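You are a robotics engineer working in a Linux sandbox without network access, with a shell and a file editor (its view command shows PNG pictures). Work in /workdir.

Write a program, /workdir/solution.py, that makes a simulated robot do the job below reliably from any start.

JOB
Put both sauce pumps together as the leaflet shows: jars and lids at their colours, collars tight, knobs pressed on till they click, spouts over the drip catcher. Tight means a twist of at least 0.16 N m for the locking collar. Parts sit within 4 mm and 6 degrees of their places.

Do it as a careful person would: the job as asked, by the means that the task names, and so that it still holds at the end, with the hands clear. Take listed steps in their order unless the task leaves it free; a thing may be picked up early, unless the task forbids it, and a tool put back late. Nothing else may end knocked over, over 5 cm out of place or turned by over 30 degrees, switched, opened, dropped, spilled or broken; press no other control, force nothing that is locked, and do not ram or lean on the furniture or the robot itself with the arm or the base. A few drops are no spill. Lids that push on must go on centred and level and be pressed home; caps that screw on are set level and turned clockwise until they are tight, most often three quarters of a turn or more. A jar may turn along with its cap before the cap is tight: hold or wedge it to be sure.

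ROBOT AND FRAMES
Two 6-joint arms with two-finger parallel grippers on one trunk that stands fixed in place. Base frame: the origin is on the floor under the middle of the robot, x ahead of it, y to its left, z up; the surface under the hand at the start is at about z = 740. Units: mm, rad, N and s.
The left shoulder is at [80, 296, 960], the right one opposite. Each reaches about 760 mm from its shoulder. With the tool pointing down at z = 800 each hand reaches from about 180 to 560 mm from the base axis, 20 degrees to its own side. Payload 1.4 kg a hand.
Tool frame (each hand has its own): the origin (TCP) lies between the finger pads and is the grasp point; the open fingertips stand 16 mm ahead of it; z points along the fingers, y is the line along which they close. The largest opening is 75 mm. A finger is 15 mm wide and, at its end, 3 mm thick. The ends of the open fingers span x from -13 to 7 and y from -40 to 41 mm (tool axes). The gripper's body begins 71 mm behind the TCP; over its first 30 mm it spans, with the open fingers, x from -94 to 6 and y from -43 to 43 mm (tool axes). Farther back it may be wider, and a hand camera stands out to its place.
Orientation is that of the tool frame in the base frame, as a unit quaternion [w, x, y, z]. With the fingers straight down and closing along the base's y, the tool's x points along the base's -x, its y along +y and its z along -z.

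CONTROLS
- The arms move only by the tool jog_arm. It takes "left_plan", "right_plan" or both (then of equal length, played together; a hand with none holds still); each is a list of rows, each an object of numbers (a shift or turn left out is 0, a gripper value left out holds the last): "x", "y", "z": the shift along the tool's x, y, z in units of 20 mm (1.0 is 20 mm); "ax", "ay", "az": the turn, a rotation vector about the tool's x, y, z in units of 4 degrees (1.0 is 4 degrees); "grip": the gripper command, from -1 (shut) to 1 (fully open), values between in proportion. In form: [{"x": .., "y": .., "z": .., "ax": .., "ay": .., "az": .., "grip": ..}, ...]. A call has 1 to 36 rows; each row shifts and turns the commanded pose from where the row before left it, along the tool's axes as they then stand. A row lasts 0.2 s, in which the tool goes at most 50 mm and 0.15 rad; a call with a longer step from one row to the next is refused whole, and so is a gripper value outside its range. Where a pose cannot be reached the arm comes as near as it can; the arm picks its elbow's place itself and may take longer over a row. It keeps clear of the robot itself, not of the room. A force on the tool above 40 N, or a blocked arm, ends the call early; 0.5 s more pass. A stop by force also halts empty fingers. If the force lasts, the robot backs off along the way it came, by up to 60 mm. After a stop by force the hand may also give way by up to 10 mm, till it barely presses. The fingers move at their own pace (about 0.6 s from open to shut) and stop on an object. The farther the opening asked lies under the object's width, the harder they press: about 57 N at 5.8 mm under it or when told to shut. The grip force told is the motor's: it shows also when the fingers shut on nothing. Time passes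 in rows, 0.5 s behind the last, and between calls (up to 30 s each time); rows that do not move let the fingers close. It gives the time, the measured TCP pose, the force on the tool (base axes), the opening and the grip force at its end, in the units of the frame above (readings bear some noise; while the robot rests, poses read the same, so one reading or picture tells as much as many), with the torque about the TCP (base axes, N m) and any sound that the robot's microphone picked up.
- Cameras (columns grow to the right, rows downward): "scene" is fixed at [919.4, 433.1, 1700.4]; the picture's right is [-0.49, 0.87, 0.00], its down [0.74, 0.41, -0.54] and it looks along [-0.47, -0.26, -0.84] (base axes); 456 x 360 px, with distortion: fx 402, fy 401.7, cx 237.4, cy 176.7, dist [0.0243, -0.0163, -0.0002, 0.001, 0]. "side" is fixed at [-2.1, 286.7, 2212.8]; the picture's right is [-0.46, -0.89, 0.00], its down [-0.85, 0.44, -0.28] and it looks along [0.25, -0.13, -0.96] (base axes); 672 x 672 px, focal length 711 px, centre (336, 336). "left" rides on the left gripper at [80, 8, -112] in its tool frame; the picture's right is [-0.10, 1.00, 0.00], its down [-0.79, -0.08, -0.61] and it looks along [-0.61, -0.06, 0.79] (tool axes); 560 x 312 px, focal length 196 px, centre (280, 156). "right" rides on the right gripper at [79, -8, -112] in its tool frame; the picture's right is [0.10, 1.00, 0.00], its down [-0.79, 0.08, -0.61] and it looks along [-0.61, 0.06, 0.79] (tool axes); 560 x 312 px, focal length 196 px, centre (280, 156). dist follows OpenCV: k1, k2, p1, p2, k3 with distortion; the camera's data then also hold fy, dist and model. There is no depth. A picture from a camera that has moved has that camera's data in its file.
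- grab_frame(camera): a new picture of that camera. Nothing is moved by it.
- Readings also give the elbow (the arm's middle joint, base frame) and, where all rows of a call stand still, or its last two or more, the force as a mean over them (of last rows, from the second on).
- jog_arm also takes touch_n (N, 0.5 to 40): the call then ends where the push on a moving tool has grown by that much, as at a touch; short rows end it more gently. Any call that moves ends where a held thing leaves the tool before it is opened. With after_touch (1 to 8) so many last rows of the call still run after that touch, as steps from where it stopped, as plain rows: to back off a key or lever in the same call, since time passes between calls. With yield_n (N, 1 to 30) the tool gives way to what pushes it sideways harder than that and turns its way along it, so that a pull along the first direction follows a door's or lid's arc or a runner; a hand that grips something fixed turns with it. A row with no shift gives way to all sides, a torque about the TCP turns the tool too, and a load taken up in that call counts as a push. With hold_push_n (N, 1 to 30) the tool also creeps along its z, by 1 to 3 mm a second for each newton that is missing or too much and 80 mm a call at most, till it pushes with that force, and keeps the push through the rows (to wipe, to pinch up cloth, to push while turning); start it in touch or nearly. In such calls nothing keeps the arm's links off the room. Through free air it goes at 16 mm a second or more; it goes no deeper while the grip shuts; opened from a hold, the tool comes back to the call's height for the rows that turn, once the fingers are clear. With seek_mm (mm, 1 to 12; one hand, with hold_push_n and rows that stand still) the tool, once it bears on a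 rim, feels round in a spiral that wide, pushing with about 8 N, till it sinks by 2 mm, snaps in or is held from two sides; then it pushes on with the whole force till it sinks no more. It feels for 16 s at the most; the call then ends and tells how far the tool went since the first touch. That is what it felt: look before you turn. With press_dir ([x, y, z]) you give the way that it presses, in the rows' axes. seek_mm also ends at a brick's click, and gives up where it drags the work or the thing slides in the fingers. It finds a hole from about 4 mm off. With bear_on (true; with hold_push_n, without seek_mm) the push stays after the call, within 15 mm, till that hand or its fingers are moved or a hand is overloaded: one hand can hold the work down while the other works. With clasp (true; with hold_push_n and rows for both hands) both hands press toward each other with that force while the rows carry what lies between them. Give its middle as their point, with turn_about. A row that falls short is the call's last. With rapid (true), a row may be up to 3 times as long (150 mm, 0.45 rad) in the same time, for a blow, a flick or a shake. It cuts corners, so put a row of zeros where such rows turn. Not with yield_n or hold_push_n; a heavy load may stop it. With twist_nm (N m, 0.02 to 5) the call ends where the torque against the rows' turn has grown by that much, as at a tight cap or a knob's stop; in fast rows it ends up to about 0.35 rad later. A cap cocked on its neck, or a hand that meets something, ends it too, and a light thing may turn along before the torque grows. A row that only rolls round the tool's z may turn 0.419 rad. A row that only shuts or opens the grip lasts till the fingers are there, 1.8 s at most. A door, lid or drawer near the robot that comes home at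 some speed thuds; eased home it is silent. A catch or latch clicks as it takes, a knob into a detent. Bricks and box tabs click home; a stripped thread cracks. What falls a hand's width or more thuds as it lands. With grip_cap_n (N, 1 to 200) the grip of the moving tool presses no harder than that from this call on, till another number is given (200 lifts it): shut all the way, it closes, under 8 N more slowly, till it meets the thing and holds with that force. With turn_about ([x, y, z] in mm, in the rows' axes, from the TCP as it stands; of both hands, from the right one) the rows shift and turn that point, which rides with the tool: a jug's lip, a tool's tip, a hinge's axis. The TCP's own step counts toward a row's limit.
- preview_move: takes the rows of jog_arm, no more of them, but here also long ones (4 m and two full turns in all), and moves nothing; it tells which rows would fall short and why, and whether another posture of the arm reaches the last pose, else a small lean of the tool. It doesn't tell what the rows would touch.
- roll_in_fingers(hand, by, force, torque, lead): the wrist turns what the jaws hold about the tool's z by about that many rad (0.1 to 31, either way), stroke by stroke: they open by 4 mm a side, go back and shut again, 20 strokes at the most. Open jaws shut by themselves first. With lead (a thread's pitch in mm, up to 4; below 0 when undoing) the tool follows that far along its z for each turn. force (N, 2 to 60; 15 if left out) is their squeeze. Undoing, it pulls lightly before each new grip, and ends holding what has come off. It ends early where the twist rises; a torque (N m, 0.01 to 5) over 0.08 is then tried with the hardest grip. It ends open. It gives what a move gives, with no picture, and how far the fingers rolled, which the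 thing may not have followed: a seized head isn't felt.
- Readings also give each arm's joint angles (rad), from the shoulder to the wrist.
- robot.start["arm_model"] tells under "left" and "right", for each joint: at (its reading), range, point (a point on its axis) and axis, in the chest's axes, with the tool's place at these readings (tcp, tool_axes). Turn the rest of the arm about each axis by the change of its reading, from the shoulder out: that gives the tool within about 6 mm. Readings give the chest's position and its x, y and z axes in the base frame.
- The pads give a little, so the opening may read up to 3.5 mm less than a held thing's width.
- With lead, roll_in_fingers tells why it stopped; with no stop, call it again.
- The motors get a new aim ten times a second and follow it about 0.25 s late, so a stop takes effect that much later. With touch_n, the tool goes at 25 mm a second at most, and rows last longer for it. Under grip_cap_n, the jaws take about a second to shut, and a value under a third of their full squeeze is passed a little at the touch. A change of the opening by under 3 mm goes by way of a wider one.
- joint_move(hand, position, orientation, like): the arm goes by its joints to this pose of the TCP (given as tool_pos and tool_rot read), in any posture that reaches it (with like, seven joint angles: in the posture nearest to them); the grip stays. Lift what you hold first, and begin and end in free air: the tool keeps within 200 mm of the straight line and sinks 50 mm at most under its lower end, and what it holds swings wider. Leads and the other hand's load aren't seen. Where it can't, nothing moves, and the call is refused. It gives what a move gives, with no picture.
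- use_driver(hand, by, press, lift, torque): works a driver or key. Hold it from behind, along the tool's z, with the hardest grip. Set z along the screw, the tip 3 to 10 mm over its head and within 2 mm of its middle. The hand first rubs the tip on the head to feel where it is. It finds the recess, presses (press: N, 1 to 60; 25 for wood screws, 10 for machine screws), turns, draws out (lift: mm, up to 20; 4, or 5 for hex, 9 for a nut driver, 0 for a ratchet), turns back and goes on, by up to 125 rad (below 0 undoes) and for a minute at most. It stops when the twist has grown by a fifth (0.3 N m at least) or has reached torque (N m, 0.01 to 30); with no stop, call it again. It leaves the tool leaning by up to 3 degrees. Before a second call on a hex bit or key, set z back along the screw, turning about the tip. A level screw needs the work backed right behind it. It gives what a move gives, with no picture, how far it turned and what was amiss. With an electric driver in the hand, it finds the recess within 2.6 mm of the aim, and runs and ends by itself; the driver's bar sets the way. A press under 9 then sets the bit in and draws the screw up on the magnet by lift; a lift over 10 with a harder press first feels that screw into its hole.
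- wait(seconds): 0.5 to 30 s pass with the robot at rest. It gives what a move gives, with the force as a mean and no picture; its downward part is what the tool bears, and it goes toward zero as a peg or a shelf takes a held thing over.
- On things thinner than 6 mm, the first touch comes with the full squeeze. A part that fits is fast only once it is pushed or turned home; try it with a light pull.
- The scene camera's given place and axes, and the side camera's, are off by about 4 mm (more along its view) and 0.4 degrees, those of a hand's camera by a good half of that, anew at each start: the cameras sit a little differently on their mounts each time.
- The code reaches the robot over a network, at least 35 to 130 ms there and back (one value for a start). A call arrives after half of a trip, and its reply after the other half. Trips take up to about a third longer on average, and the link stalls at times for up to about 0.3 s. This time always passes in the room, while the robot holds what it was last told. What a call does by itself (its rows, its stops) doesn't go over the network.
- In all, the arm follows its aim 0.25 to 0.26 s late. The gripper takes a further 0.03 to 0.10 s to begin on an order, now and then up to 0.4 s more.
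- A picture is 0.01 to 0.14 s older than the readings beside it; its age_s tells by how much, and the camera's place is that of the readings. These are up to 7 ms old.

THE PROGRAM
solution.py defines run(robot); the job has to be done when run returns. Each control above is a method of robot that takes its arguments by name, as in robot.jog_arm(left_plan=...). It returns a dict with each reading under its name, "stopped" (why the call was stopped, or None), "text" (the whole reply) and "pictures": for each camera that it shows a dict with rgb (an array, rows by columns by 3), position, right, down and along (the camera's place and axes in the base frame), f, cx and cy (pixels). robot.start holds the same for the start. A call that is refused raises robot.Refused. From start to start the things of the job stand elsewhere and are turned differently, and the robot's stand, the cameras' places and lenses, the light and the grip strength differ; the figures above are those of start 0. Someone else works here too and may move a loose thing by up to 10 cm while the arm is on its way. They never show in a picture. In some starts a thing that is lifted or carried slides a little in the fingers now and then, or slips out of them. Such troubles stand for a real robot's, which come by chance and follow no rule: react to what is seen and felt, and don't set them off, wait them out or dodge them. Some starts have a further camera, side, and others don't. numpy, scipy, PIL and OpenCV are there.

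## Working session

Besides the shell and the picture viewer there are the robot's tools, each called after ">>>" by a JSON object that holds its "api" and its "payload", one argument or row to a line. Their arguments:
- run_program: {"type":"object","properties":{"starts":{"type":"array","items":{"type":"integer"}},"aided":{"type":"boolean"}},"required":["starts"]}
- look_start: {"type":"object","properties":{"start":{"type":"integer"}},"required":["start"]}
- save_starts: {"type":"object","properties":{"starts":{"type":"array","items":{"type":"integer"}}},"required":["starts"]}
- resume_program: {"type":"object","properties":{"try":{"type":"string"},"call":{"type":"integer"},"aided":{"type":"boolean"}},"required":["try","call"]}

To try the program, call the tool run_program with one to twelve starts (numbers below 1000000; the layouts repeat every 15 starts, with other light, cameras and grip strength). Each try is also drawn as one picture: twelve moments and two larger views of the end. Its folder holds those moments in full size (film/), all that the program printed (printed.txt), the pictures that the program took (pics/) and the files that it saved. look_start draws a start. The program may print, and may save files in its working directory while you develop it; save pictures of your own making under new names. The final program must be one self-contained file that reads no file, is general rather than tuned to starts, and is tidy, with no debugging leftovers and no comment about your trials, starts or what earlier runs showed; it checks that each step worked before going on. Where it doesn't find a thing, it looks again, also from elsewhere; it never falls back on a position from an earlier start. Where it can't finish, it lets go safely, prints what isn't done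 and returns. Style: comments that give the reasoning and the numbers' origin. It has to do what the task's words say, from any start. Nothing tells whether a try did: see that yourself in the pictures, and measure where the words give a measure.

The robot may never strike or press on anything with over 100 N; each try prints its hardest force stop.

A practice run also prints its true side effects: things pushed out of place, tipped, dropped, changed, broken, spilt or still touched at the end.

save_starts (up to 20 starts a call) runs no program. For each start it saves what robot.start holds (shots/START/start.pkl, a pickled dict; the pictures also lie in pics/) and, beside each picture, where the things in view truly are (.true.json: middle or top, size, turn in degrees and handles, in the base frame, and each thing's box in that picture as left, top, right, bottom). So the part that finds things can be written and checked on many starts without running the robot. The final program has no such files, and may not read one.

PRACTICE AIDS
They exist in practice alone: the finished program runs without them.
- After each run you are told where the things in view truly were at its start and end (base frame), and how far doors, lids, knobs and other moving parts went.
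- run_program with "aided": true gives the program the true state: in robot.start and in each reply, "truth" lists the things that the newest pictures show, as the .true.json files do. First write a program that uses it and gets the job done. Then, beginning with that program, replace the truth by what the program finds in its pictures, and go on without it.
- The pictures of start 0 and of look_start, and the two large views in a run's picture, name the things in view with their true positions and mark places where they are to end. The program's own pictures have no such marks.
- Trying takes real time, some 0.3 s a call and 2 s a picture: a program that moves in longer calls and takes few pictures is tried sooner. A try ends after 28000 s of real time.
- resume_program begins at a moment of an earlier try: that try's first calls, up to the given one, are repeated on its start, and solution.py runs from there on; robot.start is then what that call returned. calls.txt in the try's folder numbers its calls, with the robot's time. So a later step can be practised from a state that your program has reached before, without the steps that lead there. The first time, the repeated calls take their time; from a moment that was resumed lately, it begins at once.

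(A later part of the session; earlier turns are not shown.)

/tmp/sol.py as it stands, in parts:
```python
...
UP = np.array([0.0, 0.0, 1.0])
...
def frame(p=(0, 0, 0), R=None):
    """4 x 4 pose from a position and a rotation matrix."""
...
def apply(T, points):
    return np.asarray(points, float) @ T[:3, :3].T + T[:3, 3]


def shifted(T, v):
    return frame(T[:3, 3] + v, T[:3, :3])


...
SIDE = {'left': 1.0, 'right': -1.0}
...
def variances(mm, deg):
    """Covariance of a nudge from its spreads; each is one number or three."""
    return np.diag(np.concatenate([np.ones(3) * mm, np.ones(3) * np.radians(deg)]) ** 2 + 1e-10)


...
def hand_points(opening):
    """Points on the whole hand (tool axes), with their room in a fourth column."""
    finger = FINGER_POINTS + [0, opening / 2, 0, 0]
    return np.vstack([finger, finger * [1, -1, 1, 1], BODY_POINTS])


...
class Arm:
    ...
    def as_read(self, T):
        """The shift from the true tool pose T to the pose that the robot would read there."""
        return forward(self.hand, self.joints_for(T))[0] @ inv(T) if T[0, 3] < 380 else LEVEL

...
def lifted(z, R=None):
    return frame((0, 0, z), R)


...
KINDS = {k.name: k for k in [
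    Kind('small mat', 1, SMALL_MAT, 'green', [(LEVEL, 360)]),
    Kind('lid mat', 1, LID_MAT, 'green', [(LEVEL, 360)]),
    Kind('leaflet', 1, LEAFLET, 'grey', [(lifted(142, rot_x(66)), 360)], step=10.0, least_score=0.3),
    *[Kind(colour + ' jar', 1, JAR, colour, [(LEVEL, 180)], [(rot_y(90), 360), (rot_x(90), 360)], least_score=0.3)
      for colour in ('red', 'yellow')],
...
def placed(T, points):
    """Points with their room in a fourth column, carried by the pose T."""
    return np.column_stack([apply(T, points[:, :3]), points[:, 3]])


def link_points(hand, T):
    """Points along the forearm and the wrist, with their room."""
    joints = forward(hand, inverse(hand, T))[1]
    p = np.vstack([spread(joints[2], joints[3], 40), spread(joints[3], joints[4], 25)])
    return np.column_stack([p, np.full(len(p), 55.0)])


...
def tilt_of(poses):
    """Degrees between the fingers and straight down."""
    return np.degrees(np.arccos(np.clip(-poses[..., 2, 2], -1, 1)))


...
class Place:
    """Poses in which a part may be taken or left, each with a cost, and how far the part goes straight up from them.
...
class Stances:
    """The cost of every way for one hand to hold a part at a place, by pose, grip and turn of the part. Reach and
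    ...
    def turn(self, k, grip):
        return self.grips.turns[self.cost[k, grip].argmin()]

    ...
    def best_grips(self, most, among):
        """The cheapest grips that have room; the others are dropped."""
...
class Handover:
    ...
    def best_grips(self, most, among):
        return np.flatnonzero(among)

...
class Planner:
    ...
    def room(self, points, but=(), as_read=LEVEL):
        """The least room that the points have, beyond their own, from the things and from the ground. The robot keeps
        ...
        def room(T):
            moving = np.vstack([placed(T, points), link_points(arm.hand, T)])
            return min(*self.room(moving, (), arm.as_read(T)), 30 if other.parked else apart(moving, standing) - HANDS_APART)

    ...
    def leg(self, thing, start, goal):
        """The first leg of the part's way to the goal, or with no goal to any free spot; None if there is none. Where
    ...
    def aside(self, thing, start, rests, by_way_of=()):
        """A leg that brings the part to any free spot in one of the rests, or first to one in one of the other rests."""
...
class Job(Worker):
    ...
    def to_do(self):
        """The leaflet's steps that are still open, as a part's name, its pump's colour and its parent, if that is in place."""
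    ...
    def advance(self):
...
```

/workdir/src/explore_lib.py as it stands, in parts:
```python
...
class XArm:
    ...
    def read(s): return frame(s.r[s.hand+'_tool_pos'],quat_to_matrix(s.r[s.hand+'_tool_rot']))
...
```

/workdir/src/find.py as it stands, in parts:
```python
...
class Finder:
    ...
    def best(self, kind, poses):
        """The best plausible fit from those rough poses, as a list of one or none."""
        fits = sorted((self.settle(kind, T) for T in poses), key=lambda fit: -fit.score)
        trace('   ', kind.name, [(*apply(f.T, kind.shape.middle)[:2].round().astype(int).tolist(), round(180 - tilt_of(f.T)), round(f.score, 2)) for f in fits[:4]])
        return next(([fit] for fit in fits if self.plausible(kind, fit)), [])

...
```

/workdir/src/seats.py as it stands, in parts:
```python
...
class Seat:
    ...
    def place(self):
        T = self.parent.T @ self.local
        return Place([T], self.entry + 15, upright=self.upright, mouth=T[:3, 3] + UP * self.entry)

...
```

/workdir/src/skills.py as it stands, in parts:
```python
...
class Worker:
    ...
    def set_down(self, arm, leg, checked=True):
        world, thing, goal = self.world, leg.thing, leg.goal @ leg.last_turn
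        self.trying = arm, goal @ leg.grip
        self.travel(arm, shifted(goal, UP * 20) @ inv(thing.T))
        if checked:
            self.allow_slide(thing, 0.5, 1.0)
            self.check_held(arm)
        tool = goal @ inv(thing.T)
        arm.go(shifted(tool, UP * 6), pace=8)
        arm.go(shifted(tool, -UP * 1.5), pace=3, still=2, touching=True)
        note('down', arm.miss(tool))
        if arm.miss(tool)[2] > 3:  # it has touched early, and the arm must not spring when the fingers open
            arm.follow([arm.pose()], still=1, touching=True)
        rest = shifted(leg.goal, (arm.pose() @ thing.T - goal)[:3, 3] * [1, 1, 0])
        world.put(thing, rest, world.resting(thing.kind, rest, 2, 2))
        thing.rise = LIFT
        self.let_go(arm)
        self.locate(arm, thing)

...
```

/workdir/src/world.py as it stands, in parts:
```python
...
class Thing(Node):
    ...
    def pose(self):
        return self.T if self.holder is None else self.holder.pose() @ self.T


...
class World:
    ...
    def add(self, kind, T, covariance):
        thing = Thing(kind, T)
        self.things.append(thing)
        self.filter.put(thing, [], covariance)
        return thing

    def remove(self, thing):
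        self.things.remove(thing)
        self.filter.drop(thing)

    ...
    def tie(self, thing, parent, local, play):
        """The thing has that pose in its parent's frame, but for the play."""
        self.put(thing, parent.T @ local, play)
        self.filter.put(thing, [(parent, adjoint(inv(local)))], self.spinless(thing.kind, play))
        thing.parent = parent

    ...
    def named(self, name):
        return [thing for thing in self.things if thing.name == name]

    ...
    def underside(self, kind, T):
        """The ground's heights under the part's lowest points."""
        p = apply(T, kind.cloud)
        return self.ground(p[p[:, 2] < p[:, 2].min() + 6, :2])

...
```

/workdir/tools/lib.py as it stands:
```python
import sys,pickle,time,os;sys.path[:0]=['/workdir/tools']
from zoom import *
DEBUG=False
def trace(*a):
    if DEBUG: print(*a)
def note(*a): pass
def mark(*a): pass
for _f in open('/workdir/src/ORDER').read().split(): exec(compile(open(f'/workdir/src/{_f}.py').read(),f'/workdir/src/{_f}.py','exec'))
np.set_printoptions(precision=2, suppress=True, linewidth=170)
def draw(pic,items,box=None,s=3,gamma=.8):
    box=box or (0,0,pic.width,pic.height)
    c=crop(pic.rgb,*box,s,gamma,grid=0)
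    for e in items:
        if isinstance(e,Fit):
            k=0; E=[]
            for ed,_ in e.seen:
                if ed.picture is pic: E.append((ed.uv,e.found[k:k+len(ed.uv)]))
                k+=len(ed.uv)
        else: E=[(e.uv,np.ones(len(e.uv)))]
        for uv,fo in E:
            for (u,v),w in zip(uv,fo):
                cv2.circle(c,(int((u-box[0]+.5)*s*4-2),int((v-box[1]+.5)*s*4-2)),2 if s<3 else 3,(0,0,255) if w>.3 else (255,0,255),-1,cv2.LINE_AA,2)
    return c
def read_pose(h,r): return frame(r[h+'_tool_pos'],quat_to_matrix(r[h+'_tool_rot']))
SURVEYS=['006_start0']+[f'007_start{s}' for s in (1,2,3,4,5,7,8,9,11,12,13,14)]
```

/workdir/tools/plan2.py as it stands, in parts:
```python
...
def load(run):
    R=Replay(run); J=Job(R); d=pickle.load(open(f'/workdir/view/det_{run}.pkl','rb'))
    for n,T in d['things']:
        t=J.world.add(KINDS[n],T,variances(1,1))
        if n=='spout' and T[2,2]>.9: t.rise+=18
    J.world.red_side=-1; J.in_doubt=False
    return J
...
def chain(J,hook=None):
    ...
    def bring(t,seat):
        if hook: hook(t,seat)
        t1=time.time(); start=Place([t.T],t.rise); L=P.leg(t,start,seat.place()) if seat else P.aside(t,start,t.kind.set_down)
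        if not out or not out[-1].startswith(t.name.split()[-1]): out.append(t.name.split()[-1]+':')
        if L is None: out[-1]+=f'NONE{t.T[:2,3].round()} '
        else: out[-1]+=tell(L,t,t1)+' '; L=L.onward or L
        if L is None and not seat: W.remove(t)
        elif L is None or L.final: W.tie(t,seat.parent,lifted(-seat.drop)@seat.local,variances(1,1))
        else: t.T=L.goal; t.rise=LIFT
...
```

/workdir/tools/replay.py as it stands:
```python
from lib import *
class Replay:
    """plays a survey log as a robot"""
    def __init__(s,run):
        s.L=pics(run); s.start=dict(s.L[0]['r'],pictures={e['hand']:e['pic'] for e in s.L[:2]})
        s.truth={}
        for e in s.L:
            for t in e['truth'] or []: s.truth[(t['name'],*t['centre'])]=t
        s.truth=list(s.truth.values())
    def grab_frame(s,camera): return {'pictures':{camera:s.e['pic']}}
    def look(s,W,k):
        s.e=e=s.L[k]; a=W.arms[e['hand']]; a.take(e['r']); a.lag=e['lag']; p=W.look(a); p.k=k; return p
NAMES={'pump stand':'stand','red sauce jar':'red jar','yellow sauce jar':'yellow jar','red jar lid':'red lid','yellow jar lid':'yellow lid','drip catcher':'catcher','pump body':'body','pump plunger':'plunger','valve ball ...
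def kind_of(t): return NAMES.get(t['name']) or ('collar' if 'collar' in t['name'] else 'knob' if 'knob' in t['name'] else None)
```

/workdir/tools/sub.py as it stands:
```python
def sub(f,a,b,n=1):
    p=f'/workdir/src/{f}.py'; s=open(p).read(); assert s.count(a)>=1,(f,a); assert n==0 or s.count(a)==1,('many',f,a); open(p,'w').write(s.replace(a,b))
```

```bash
cd /workdir/tools; python3 - <<'EOF'
from sub import sub
sub('skills','''        rest = shifted(leg.goal, (arm.pose() @ thing.T - goal)[:3, 3] * [1, 1, 0])
''','''        fall = apply(leg.goal, thing.kind.cloud)[:, 2].min() - world.underside(thing.kind, leg.goal).mean()
        rest = shifted(leg.goal, (arm.pose() @ thing.T - goal)[:3, 3] * [1, 1, 0] - UP * fall * (fall > 3))
''')
s=open('plan2.py').read().replace("L=P.leg(t,start,seat.place()) if seat else P.aside(t,start,t.kind.set_down)","L=P.leg(t,start,seat and seat.place())"); open('plan2.py','w').write(s)
EOF
cat ../build.py; cat two.sh; grep -E "^ (19[7-9]|20[01]|29[5-9]|37[3-9]|38[0-9]) " ../runs/032_start28/log.txt | cut -c1-150; time bash two.sh plan2.py | cut -c1-330
```

```text
#!/usr/bin/env python3
"""build.py final | build.py key=value ... (dev build; values are json)"""
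import sys,json,re
src=''.join(open(f'/workdir/src/{f}.py').read() for f in open('/workdir/src/ORDER').read().split())
if sys.argv[1:]==['final']:
    src=''.join(l for l in src.splitlines(True) if not re.match(r'\s*(note|mark|trace)\(',l))
else:
    src="import os\nos.environ['OMP_NUM_THREADS']=os.environ['OPENBLAS_NUM_THREADS']='1'\n"+src+open('/workdir/src/dev.py').read()
    json.dump({k:json.loads(v) for k,v in (a.split('=',1) for a in sys.argv[1:])},open('/workdir/dev.json','w'))
compile(src,'solution.py','exec'); open('/workdir/solution.py','w').write(src); print(len(src.splitlines()),'lines')
cd /workdir/tools; (timeout 560 python3 $1 "range(0,13,2)" > /tmp/p0.txt 2>&1 & timeout 560 python3 $1 "range(1,13,2)" > /tmp/p1.txt 2>&1; wait); cat /tmp/p0.txt /tmp/p1.txt
 197  315    fit lid mat:0.62/225/s0.8 stand:0.69/360/s0.6 body:0.69/139/s0.7 yellow jar:0.37/6/s0.3! yellow lid:0.62/217/s1.8
 197  315 SITS 0.62 216.59 [ 0.9  0.8 -1.5][-1.5  0.1  0.2]
 197  315 MARK 7 cpu 36
 197  315 LEG ball [173.4 -30.8 747.2] left False False 6.60 13.80
 200  325    fit small mat:0.65/93/s1.6 ball:0.00/0!
 201  325    fit small mat:0.66/90/s1.0 ball:0.00/0!
 201  325 TROUBLE the ball was lost from sight
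 201  325 MARK 7 cpu 42
 295  457 FOUND in 8 missing [] loose stand(296,119)t0 collar(204,-198)t1 collar(178,-265)t16 knob(354,-379)t0 knob(351,-229)t0 plunger(451,-53)t0 plu
 295  457 MARK 8 cpu 62
 295  457 LEG ball [173.1 -31.5 747.6] right False False 6.60 13.80
 298  476    fit small mat:0.55/120/s1.0 ball:0.00/0!
 299  476    fit small mat:0.54/119/s0.7 ball:0.00/0!
 299  476 TROUBLE the ball was lost from sight
 299  476 MARK 8 cpu 68
 373  583 FOUND in 6 missing [] loose stand(296,120)t0 collar(203,-198)t0 collar(178,-265)t16 knob(354,-379)t0 knob(351,-229)t0 plunger(450,-53)t0 plu
 373  583 MARK 8 cpu 83
 373  583 LEG ball [173.2 -31.1 747.3] left False False 7.00 13.80
 377  603    fit small mat:0.57/170/s1.8 ball:0.77/48/s0.3
 377  603 change [-0.5  0.3 -0.2][ 0. -0.  0.]
 378  605 at [-0.7  1.3  0.4]
 379  605    fit small mat:0.51/15/s0.5! ball:0.00/0!
 379  605 seen [-0.8  1.6  0.5]
 380  607 settled [0.7 0.  0.7]
 381  608 width 12.00 13.80 51.30
 383  609    fit small mat:0.77/97/s0.9 ball:0.00/0!
 383  609 in hand [-0.7  0.  -1.4][ 0.2  0.3 -0.1]
 385  612    fit small mat:0.58/224/s1.7 ball:0.61/31/s0.5
 387  615 down [-0.6 -0.5  0.1]
{'stand': 46, 'catcher': 328, 'body': 965, 'plunger': 1108, 'ball': 6, 'spring': 69, 'collar': 264, 'knob': 572, 'spout': 2948, 'red jar': 386, 'yellow jar': 386, 'red lid': 666, 'yellow lid': 666} 6
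006_start0 spring:L8/8  ball:R0/0  stand[482. 165.]->[342. 135.]True catcher:L9/0w2  jar:L0/0 L8/8  body:L8/8 L35/41w19c2.8  lid:L0/0 L8/8  ball:R0/41 R0/24  spring:L25/65c3.1[5s] R41/41[6s]  plunger:L33/32 R24/24  collar:L14/0  screw:156 collar:R0/0 L0/0  screw:210 knob:L24/24 R24/24  spout:R7/48H30c4.0 R10/44H30c6.2  23
007_start2 spring:L0/0  ball:L0/0  stand[437. 177.]->[377. 137.]True catcher:L0/0w2  jar:L0/0 L8/8  body:L33/32 L24/24w19  lid:L0/0 L0/0  ball:L0/0 R0/24  spring:L33/57c2.9[4s] R25/65c3.9[6s]  plunger:L25/24 R33/33  collar:L0/0  screw:156 collar:R6/8 L0/0  screw:198 knob:L25/24 R33/33  spout:R36/38c8.9[7s] R3/48H30c3.9 R39/41c8.
007_start4 stand[517.  51.]->[397.  81.]True catcher:L0/0w2  jar:L8/8 L13/16  body:L33/33 L49/49c4.9 L8/8  lid:L8/8 L8/8  ball:R0/24 R0/8  spring:R16/16 R8/8  plunger:R33/33 R25/24  collar:R0/0c3.6 L0/0  screw:72 collar:R0/0  screw:132 knob:R24/24 R16/16  spout:NONE[ 611. -267.] R41/90H35c7.0  23
007_start7 stand[431.  66.]->[301.  66.]True catcher:L8/0w2  jar:L0/0 L8/8  body:L8/8 L24/24  lid:L0/0 L0/0  ball:R0/24 R0/8  spring:NONE[ 229. -298.] R33/58c2.9[5s]  plunger:R24/25 R8/8  collar:R0/0 L0/0  screw:144 collar:R0/0  screw:216 knob:R25/25 R15/16  spout:R15/56H30c3.9 R17/54H27c4.4  27
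007_start9 stand[384.  61.]->[354. 101.]True catcher:L8/0w2  jar:L0/0 L12/16  body:L16/16 L49/49c4.2 L8/8  lid:L0/0 L8/8  ball:L16/0 R33/17  spring:L16/16 R17/17  plunger:R33/33 R25/24  collar:R0/0 L0/0  screw:150 collar:R0/0 L0/0  screw:204 knob:R33/33 R25/24  spout:R18/38H30c4.5 R12/0c6.6[49s] R3/48H30c3.9  59
007_start12 spring:L0/0  stand[544.  98.]->[414. 128.]True catcher:L4/0w2  jar:L0/0 L17/16  body:L32/33 L65/65c6.3 L16/16  lid:L8/8 L8/8  ball:L16/8 R33/25  spring:L8/8 R25/25  plunger:R49/49 R33/33  collar:R2/0 L0/0  screw:162 collar:R0/0c2.7 L0/0  screw:186 knob:L41/41 R33/33  spout:R12/45H27c4.0 R10/10c8.5[10s] R3/48H30c3.9  
007_start14 spring:R0/0  stand[456. 119.]->[306.  89.]True catcher:L17/16w2  jar:L0/0 L1/0  body:L16/17 L8/8  lid:L0/0 L0/0  ball:L0/0 R0/16  spring:L1/0 R25/66c2.8[5s]  plunger:L24/24 R8/8  collar:R0/0 L0/0  screw:144 collar:R10/16 L0/0  screw:222 knob:R25/25 R16/16  spout:R27/56H27c4.7 R25/56H41c6.2  16
{'stand': 46, 'catcher': 328, 'body': 965, 'plunger': 1108, 'ball': 6, 'spring': 69, 'collar': 264, 'knob': 572, 'spout': 2948, 'red jar': 386, 'yellow jar': 386, 'red lid': 666, 'yellow lid': 666} 6
007_start1 spring:L0/0  ball:L0/8  stand[562. 171.]->[402. 161.]True catcher:L8/8w2  jar:L17/16 L24/25  body:L43/57w19c5.2 L0/0 L46/49c4.5 L8/8  lid:L0/0 L17/16  ball:L16/0 L8/8  spring:L0/0 L33/33  plunger:L41/41 R33/33  collar:R2/0 L0/0  screw:162 collar:R5/8 L0/0  screw:198 knob:L41/41 R33/33  spout:R21/56H27c5.8[6s] R17/49H2
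007_start3 spring:L0/0 L0/0  ball:L0/0  stand[480. 109.]->[350.  99.]True catcher:L6/0w2  jar:L0/0 L16/16  body:L25/33c2.5 L0/0 L57/57c5.1 L8/8  lid:L0/0 L0/0  ball:L16/0 L0/8  spring:L0/0 L0/0  plunger:R33/33 R16/16  collar:R0/0 L0/0  screw:156 collar:R10/8 L0/0  screw:198 knob:R33/33 R12/17  spout:R17/49H26c4.9 R22/33c8.1[9s] 
007_start5 stand[502.  81.]->[402. 101.]True catcher:L13/8w2  jar:L0/0 L10/16  body:L32/41w19c2.8 L44/49w19c3.7  lid:L0/0 L8/8  ball:R25/41 R8/25  spring:L16/16 R25/25  plunger:R41/41 R25/25  collar:R12/8c2.5 L0/0  screw:150 collar:R7/8c2.9 L0/0  screw:96 knob:R41/41 R25/25  spout:R18/49H27c5.1 R12/70H35c4.2  12
007_start8 stand[375. 105.]->[295.  95.]True catcher:L7/8w2  jar:L0/0 L6/9  body:L25/25 L27/32w19  lid:L0/0 L0/0  ball:L8/0 R8/8  spring:L8/8 R8/8  plunger:L25/24 R16/16  collar:L2/0  screw:144 collar:R0/0  screw:216 knob:R25/24 R16/16  spout:R13/70H30c5.4 R24/45H27c5.8[6s]  14
007_start11 spring:L0/0  stand[510. 219.]->[400. 199.]True catcher:L0/0w2  jar:L0/0 L24/33  body:L33/33 L33/33w19c2.8  lid:L0/0 L8/8  ball:L0/0 L8/8  spring:L0/0 R33/33  plunger:L25/24 L33/33  collar:L0/0  screw:168 collar:R8/8 L0/0  screw:192 knob:L25/24 L41/41  spout:R20/41H27c4.2 R15/65H27c5.2  11
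007_start13 catcher:L2/0w2  jar:L0/0 L24/24  body:L0/0 L41/41c2.5  lid:L0/0 L0/0  ball:L8/0c5.0[14s] L0/0 L0/0  spring:L0/0 R33/33  plunger:L8/8 L33/33  collar:R15/16 L0/0  screw:96 collar:NONE[ 178. -274.]  screw:246 knob:R25/25 R33/33  spout:R2/12c6.8[13s] L3/39H30c4.0 R3/0c7.3[8s] L20/41H27c4.3  49
real	3m27.335s
user	5m32.371s
sys	0m17.372s
```

```bash
cd /workdir/tools; cat > none.py <<'EOF'
from plan2 import *
class Done(Exception): pass
def probe(run,name,xy,fn):
    J=load(run); W=J.world; P=J.planner
    def bring(t,seat):
        if not seat: return W.remove(t)
        if t.name==name and math.dist(t.T[:2,3],xy)<20: fn(J,t,seat); raise Done
        W.tie(t,seat.parent,lifted(-seat.drop)@seat.local,variances(1,1))
    J.bring=bring; J.screw=lambda c:setattr(c,'tight',True); J.draw_stand=lambda goal:setattr(W.named('stand')[0],'T',goal)
    try:
        for _ in range(50):
            try: J.advance()
            except Trouble as e: n,c,p=J.to_do()[0]; J.in_doubt=False; W.add(KINDS[n],frame((400,-230,748)),variances(1,1))
    except Done: pass
def show(J,t,seat):
    P=J.planner; print(t.name,t.T.round(2).tolist(),t.rise)
    for P.slack in (0,4,10):
        st=[Stances(P,h,t,Place([t.T],t.rise),True) for h in SIDE]
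        print(P.slack,[(np.isfinite(a.best).sum(),len(a.best_grips(60,True))) for a in st])
    a=Stances(P,'right',t,Place([t.T],t.rise),True)
    for g in np.argsort(a.best[0])[:40:5]:
        if np.isinf(a.best[0,g]): break
        T=t.T@a.turn(0,g)@a.grips.tools[g]; pts=np.vstack([placed(T@lifted(-b),hand_points(a.grips.widths[g]+9)) for b in (0,20,55)]+[link_points('right',T)])
        near=[(u.name,round(f,1)) for u in J.world.things if u is not t and (f:=P.room(pts+[1e-9,0,0,0],[v for v in J.world.things if v is not u])[0])<min(3,P.room(pts,J.world.things)[0])]
        print(g,round(a.best[0,g],1),'tilt',round(tilt_of(T)),'z',T[:3,2].round(1),'x',T[:3,0].round(1),'robot',round(P.room(pts,J.world.things)[0],1),round(P.room(pts,J.world.things,J.world.arms['right'].as_read(T))[0],1),near)
if __name__=='__main__':
    probe('007_start4','spout',(611,-267),show); probe('007_start7','spring',(229,-298),show); probe('007_start13','collar',(178,-274),show)
EOF
python3 none.py
```

```text
spout [[-0.0, 1.0, -0.04, 610.95], [-1.0, -0.0, 0.01, -267.12], [0.01, 0.04, 1.0, 747.46], [0.0, 0.0, 0.0, 1.0]] 40.0
0 [(np.int64(0), 0), (np.int64(11), 7)]
4 [(np.int64(0), 0), (np.int64(11), 8)]
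10 [(np.int64(0), 0), (np.int64(11), 11)]
2945 0.5 tilt 31 z [ 0.3  0.4 -0.9] x [-0.9  0.1 -0.3] robot 30.0 30.0 []
2943 0.9 tilt 43 z [ 0.6 -0.4 -0.7] x [-0.8 -0.2 -0.5] robot 30.0 30.0 []
1481 1.7 tilt 41 z [ 0.2  0.6 -0.8] x [0.1 0.7 0.7] robot 30.0 30.0 [('small mat', np.float64(-7.2)), ('spout', np.float64(-1.7))]
spring [[0.0, -1.0, 0.08, 228.99], [0.08, 0.08, 0.99, -298.03], [-1.0, 0.0, 0.08, 748.41], [0.0, 0.0, 0.0, 1.0]] 22.0
0 [(np.int64(2), 0), (np.int64(18), 0)]
4 [(np.int64(2), 0), (np.int64(18), 0)]
10 [(np.int64(2), 0), (np.int64(18), 0)]
5 0.0 tilt 3 z [-0.  -0.1 -1. ] x [-0.1 -1.   0.1] robot 20.8 20.8 []
2 0.0 tilt 5 z [ 0.   0.1 -1. ] x [-0.1 -1.  -0.1] robot 19.9 19.9 []
61 0.1 tilt 12 z [-0.  -0.2 -1. ] x [ 0.1  1.  -0.2] robot 15.8 15.8 []
13 0.4 tilt 28 z [-0.  -0.5 -0.9] x [-0.1 -0.9  0.5] robot 23.5 23.5 []
collar [[0.98, 0.0, -0.19, 177.58], [0.0, 1.0, 0.0, -274.23], [0.19, -0.0, 0.98, 739.45], [0.0, 0.0, 0.0, 1.0]] 22.0
0 [(np.int64(16), 0), (np.int64(36), 0)]
4 [(np.int64(16), 0), (np.int64(36), 0)]
10 [(np.int64(16), 0), (np.int64(36), 4)]
213 0.9 tilt 30 z [-0.5  0.1 -0.9] x [-0.9  0.1  0.5] robot 0.3 0.3 []
83 0.9 tilt 30 z [-0.5  0.1 -0.9] x [-0.9  0.1  0.5] robot 3.2 3.2 []
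206 4.5 tilt 6 z [-0.1  0.  -1. ] x [-1.   0.2  0.1] robot -28.4 -28.4 []
69 4.6 tilt 3 z [ 0.1 -0.  -1. ] x [-1.  -0.2 -0. ] robot -54.7 -54.7 []
207 4.6 tilt 14 z [-0.2  0.1 -1. ] x [-1.   0.2  0.2] robot -13.9 -13.9 []
78 4.7 tilt 22 z [-0.4  0.1 -0.9] x [-0.9  0.1  0.4] robot 0.9 0.9 []
200 5.1 tilt 11 z [ 0.2 -0.  -1. ] x [-1.  -0.2 -0.2] robot -75.3 -75.3 []
199 5.4 tilt 11 z [ 0.2 -0.  -1. ] x [-1.  -0.2 -0.2] robot -76.6 -76.6 []
```

```bash
cd /workdir; ls; cat build.py; wc -l src/*; cat src/dev.py
```

```text
build.py
dev.json
exp
pics
runs
shots
solution.py
src
start0
tools
view
#!/usr/bin/env python3
"""build.py final | build.py key=value ... (dev build; values are json)"""
import sys,json,re
src=''.join(open(f'/workdir/src/{f}.py').read() for f in open('/workdir/src/ORDER').read().split())
if sys.argv[1:]==['final']:
    src=''.join(l for l in src.splitlines(True) if not re.match(r'\s*(note|mark|trace)\(',l))
else:
    src="import os\nos.environ['OMP_NUM_THREADS']=os.environ['OPENBLAS_NUM_THREADS']='1'\n"+src+open('/workdir/src/dev.py').read()
    json.dump({k:json.loads(v) for k,v in (a.split('=',1) for a in sys.argv[1:])},open('/workdir/dev.json','w'))
compile(src,'solution.py','exec'); open('/workdir/solution.py','w').write(src); print(len(src.splitlines()),'lines')
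     1 src/ORDER
   226 src/arm.py
   101 src/dev.py
    42 src/explore_lib.py
    81 src/filter.py
   277 src/find.py
    85 src/grips.py
    86 src/hand.py
    92 src/job.py
   196 src/kin.py
    96 src/parts.py
   405 src/plan.py
    85 src/seats.py
   140 src/shape.py
   486 src/skills.py
   319 src/view.py
   222 src/world.py
    42 src/x1.py
    69 src/x2.py
    59 src/x3.py
  3110 total


# ---------------------------------------------------------------- development only
import os, sys, pickle, time, glob, json, traceback, io
np.set_printoptions(precision=1, suppress=True, linewidth=200)
cv2.setNumThreads(1)
CONF = json.load(open('/workdir/dev.json'))
LOG = open('log.txt', 'w', buffering=1)
START = int(os.getcwd().split('start')[-1].split('_')[0]) if 'start' in os.getcwd() else -1
T0 = time.time()
class Proxy:
    def __init__(s, robot, n=0): s.r, s.n, s.start, s.Refused, s.t, s.truth = robot, n, robot.start, robot.Refused, robot.start.get('time_s', 0), None
    def fresh(s, a, b):
        new = 'hardest' not in a or s.__dict__.get(a) != b
        s.__dict__[a] = b
        return new
    def __getattr__(s, name):
        f = getattr(s.r, name)
        def call(**k):
            if s.n > CONF.get('calls', 1300) or time.time() - T0 > 60 * CONF.get('minutes', 30): os._exit(0) if s.n > 2500 else None; s.n += 1; raise Stop
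            r = f(**k); s.n += 1; s.t = r.get('time_s', s.t)
            if r.get('truth'): s.truth = r['truth']
            extra = {a: b for a, b in r.items() if not a.startswith(('left_', 'right_', 'chest')) and a not in ('text', 'pictures', 'truth', 'time_s') and b and name != 'grab_frame' and 'allow a turn' not in a and a not in ('stops so far', 'head pan, tilt') and PX.fresh(a, b)}
            if extra: note('   <<', name, str({a: b for a, b in extra.items() if not a.startswith('stopped in')}).replace('; the commanded pose is now the measured one', ''))
            return r
        return call
def fmt(v):
    if isinstance(v, np.floating): v = float(v)
    if isinstance(v, np.ndarray) and v.shape == (6,): return f'{v[:3]}{np.degrees(v[3:])}'
    return f'{v:.2f}' if isinstance(v, float) else str(v)
def note(*a): print(f'{PX.n:4d} {PX.t:4.0f}', *map(fmt, a), file=LOG)
def trace(*a):
    if CONF.get('trace', 1): note('      ~', *a)
class Save(pickle.Pickler):
    def persistent_id(s, o):
        if isinstance(o, type) and globals().get(o.__name__) is o: return ('class', o.__name__)
        if isinstance(o, Kind): return ('kind', o.name)
        if isinstance(o, Shape): return ('shape', next(k.name for k in KINDS.values() if k.shape is o))
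        if isinstance(o, Proxy): return ('robot', 0)
        if isinstance(o, dict) and 'red jar' in o and isinstance(o['red jar'], Grips): return ('grips', 0)
        if isinstance(o, dict) and 'text' in o: return ('reply', 0)
class Load(pickle.Unpickler):
    def persistent_load(s, p):
        k, n = p
        return globals()[n] if k == 'class' else KINDS[n] if k == 'kind' else KINDS[n].shape if k == 'shape' else PX if k == 'robot' else all_grips() if k == 'grips' else {}
class Stop(BaseException): pass
def mark(job):
    Save(open(f'state_{PX.n}.pkl', 'wb')).dump(job)
    placed_ = [t.name for t in job.world.things if t.parent]
    note('MARK', len(placed_), 'cpu', round(time.process_time()))
    if job.sited and len(placed_) >= CONF.get('stop', 99): raise Stop
def _get(s): return {k: v for k, v in s.__dict__.items() if k not in ('gx', 'gy', 'fields', 'tints')}
def _set(s, d):
    Picture.__init__(s, dict(rgb=d['rgb'], f=d['f'], cx=0, cy=0, position=[0, 0, 0], right=[1, 0, 0], down=[0, 1, 0], along=[0, 0, 1])); s.__dict__.update(d)
Picture.__getstate__, Picture.__setstate__ = _get, _set
_find_all = Finder.find_all
def find_all(self):
    if LAGS: Save(open(f'survey_{PX.n}.pkl', 'wb')).dump((self.world, PX.truth))
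    t = time.process_time(); _find_all(self)
    note('FOUND in', round(time.process_time() - t), 'missing', [k.name for k in KINDS.values() if self.missing(k)], 'loose', ' '.join(f"{t.name}{tuple(apply(t.T, t.shape.middle)[:2].round().astype(int).tolist())}t{180 - tilt_of(t.T):.0f}".replace(' ', '') for t in self.world.things if not t.parent and t.name not in FIXED))
Finder.find_all = find_all
_study = World.study
def study(self, picture, things=None):
    fits = _study(self, picture, things)
    if len(self.pictures) == 1:
        note('   fit', ' '.join(f"{t.name}:{f.score:.2f}/{f.count:.0f}" + (f"/s{f.surprise:.1f}" if f.count else '') + ('' if f.good else '!') for t, f in fits.items()))
        os.makedirs('looks', exist_ok=True)
        uv = [(np.vstack([e.uv for e, _ in f.seen]).astype(np.float16), f.found.astype(np.float16)) for f in fits.values() if f.count]
        pickle.dump(dict(rgb=picture.rgb, uv=uv, T=picture.T, hand=picture.arm.hand, width=picture.arm.width, mount=picture.arm.mount.T, truth=PX.truth,
                         things=[(t.name, self.in_camera(picture, t), bool(t.holder), t in fits) for t in self.things]), open(f'looks/{PX.n}.pkl', 'wb'))
    return fits
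World.study = study
_follow = Arm.follow
LAGS = open('lags.txt', 'w', buffering=1) if 'start' in os.getcwd() else None
def follow(self, path, *a, **k):
    q0, l0 = self.q.copy(), self.lag.copy()
    Q = [self.joints_for(T) for T in path[-3:]]
    r = _follow(self, path, *a, **k)
    print(json.dumps(dict(n=PX.n, hand=self.hand, held=bool(self.held), rows=len(path), q0=q0.tolist(), l0=l0.tolist(), goal=[q.tolist() for q in Q], q=self.q.tolist(), lag=self.lag.tolist())), file=LAGS)
    return r
Arm.follow = follow
def run(robot):
    global PX
    resume = CONF.get('resume') if robot.start.get('time_s', 0) > 0 else None
    if resume and isinstance(resume[0], list): resume = next(r for r in resume if r[0].split('start')[1].split('_')[0] == str(START))
    if resume and len(resume) > 2: CONF['stop'] = resume[2]
    PX = Proxy(robot, resume[1] if resume else 0)
    try:
        if resume:
            job = Load(open(f'/workdir/runs/{resume[0]}/state_{resume[1]}.pkl', 'rb')).load()
            for arm in job.world.arms.values(): arm.__dict__.setdefault('failures', []); arm.__dict__.setdefault('bumped', False)
            for t in job.world.things: t.__dict__.setdefault('lost', False); t.__dict__.setdefault('turned', 0)
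            job.planner.__dict__.setdefault('slack', 0.0); job.planner.__dict__.setdefault('random', np.random.default_rng(0)); job.__dict__.setdefault('unconfirmed', []); job.world.__dict__.setdefault('misses', []); job.world.__dict__.setdefault('red_side', -1)
        else: job = Job(PX)
        if CONF.get('script'): exec(open(CONF['script']).read(), globals(), dict(job=job))
        else: job.do()
    except Stop: pass
    except Exception as e:
        note(traceback.format_exc()[-1500:]); print(repr(e))
    import resource
    note('END cpu', round(time.process_time()), 'MB', resource.getrusage(resource.RUSAGE_SELF).ru_maxrss // 1024)
```

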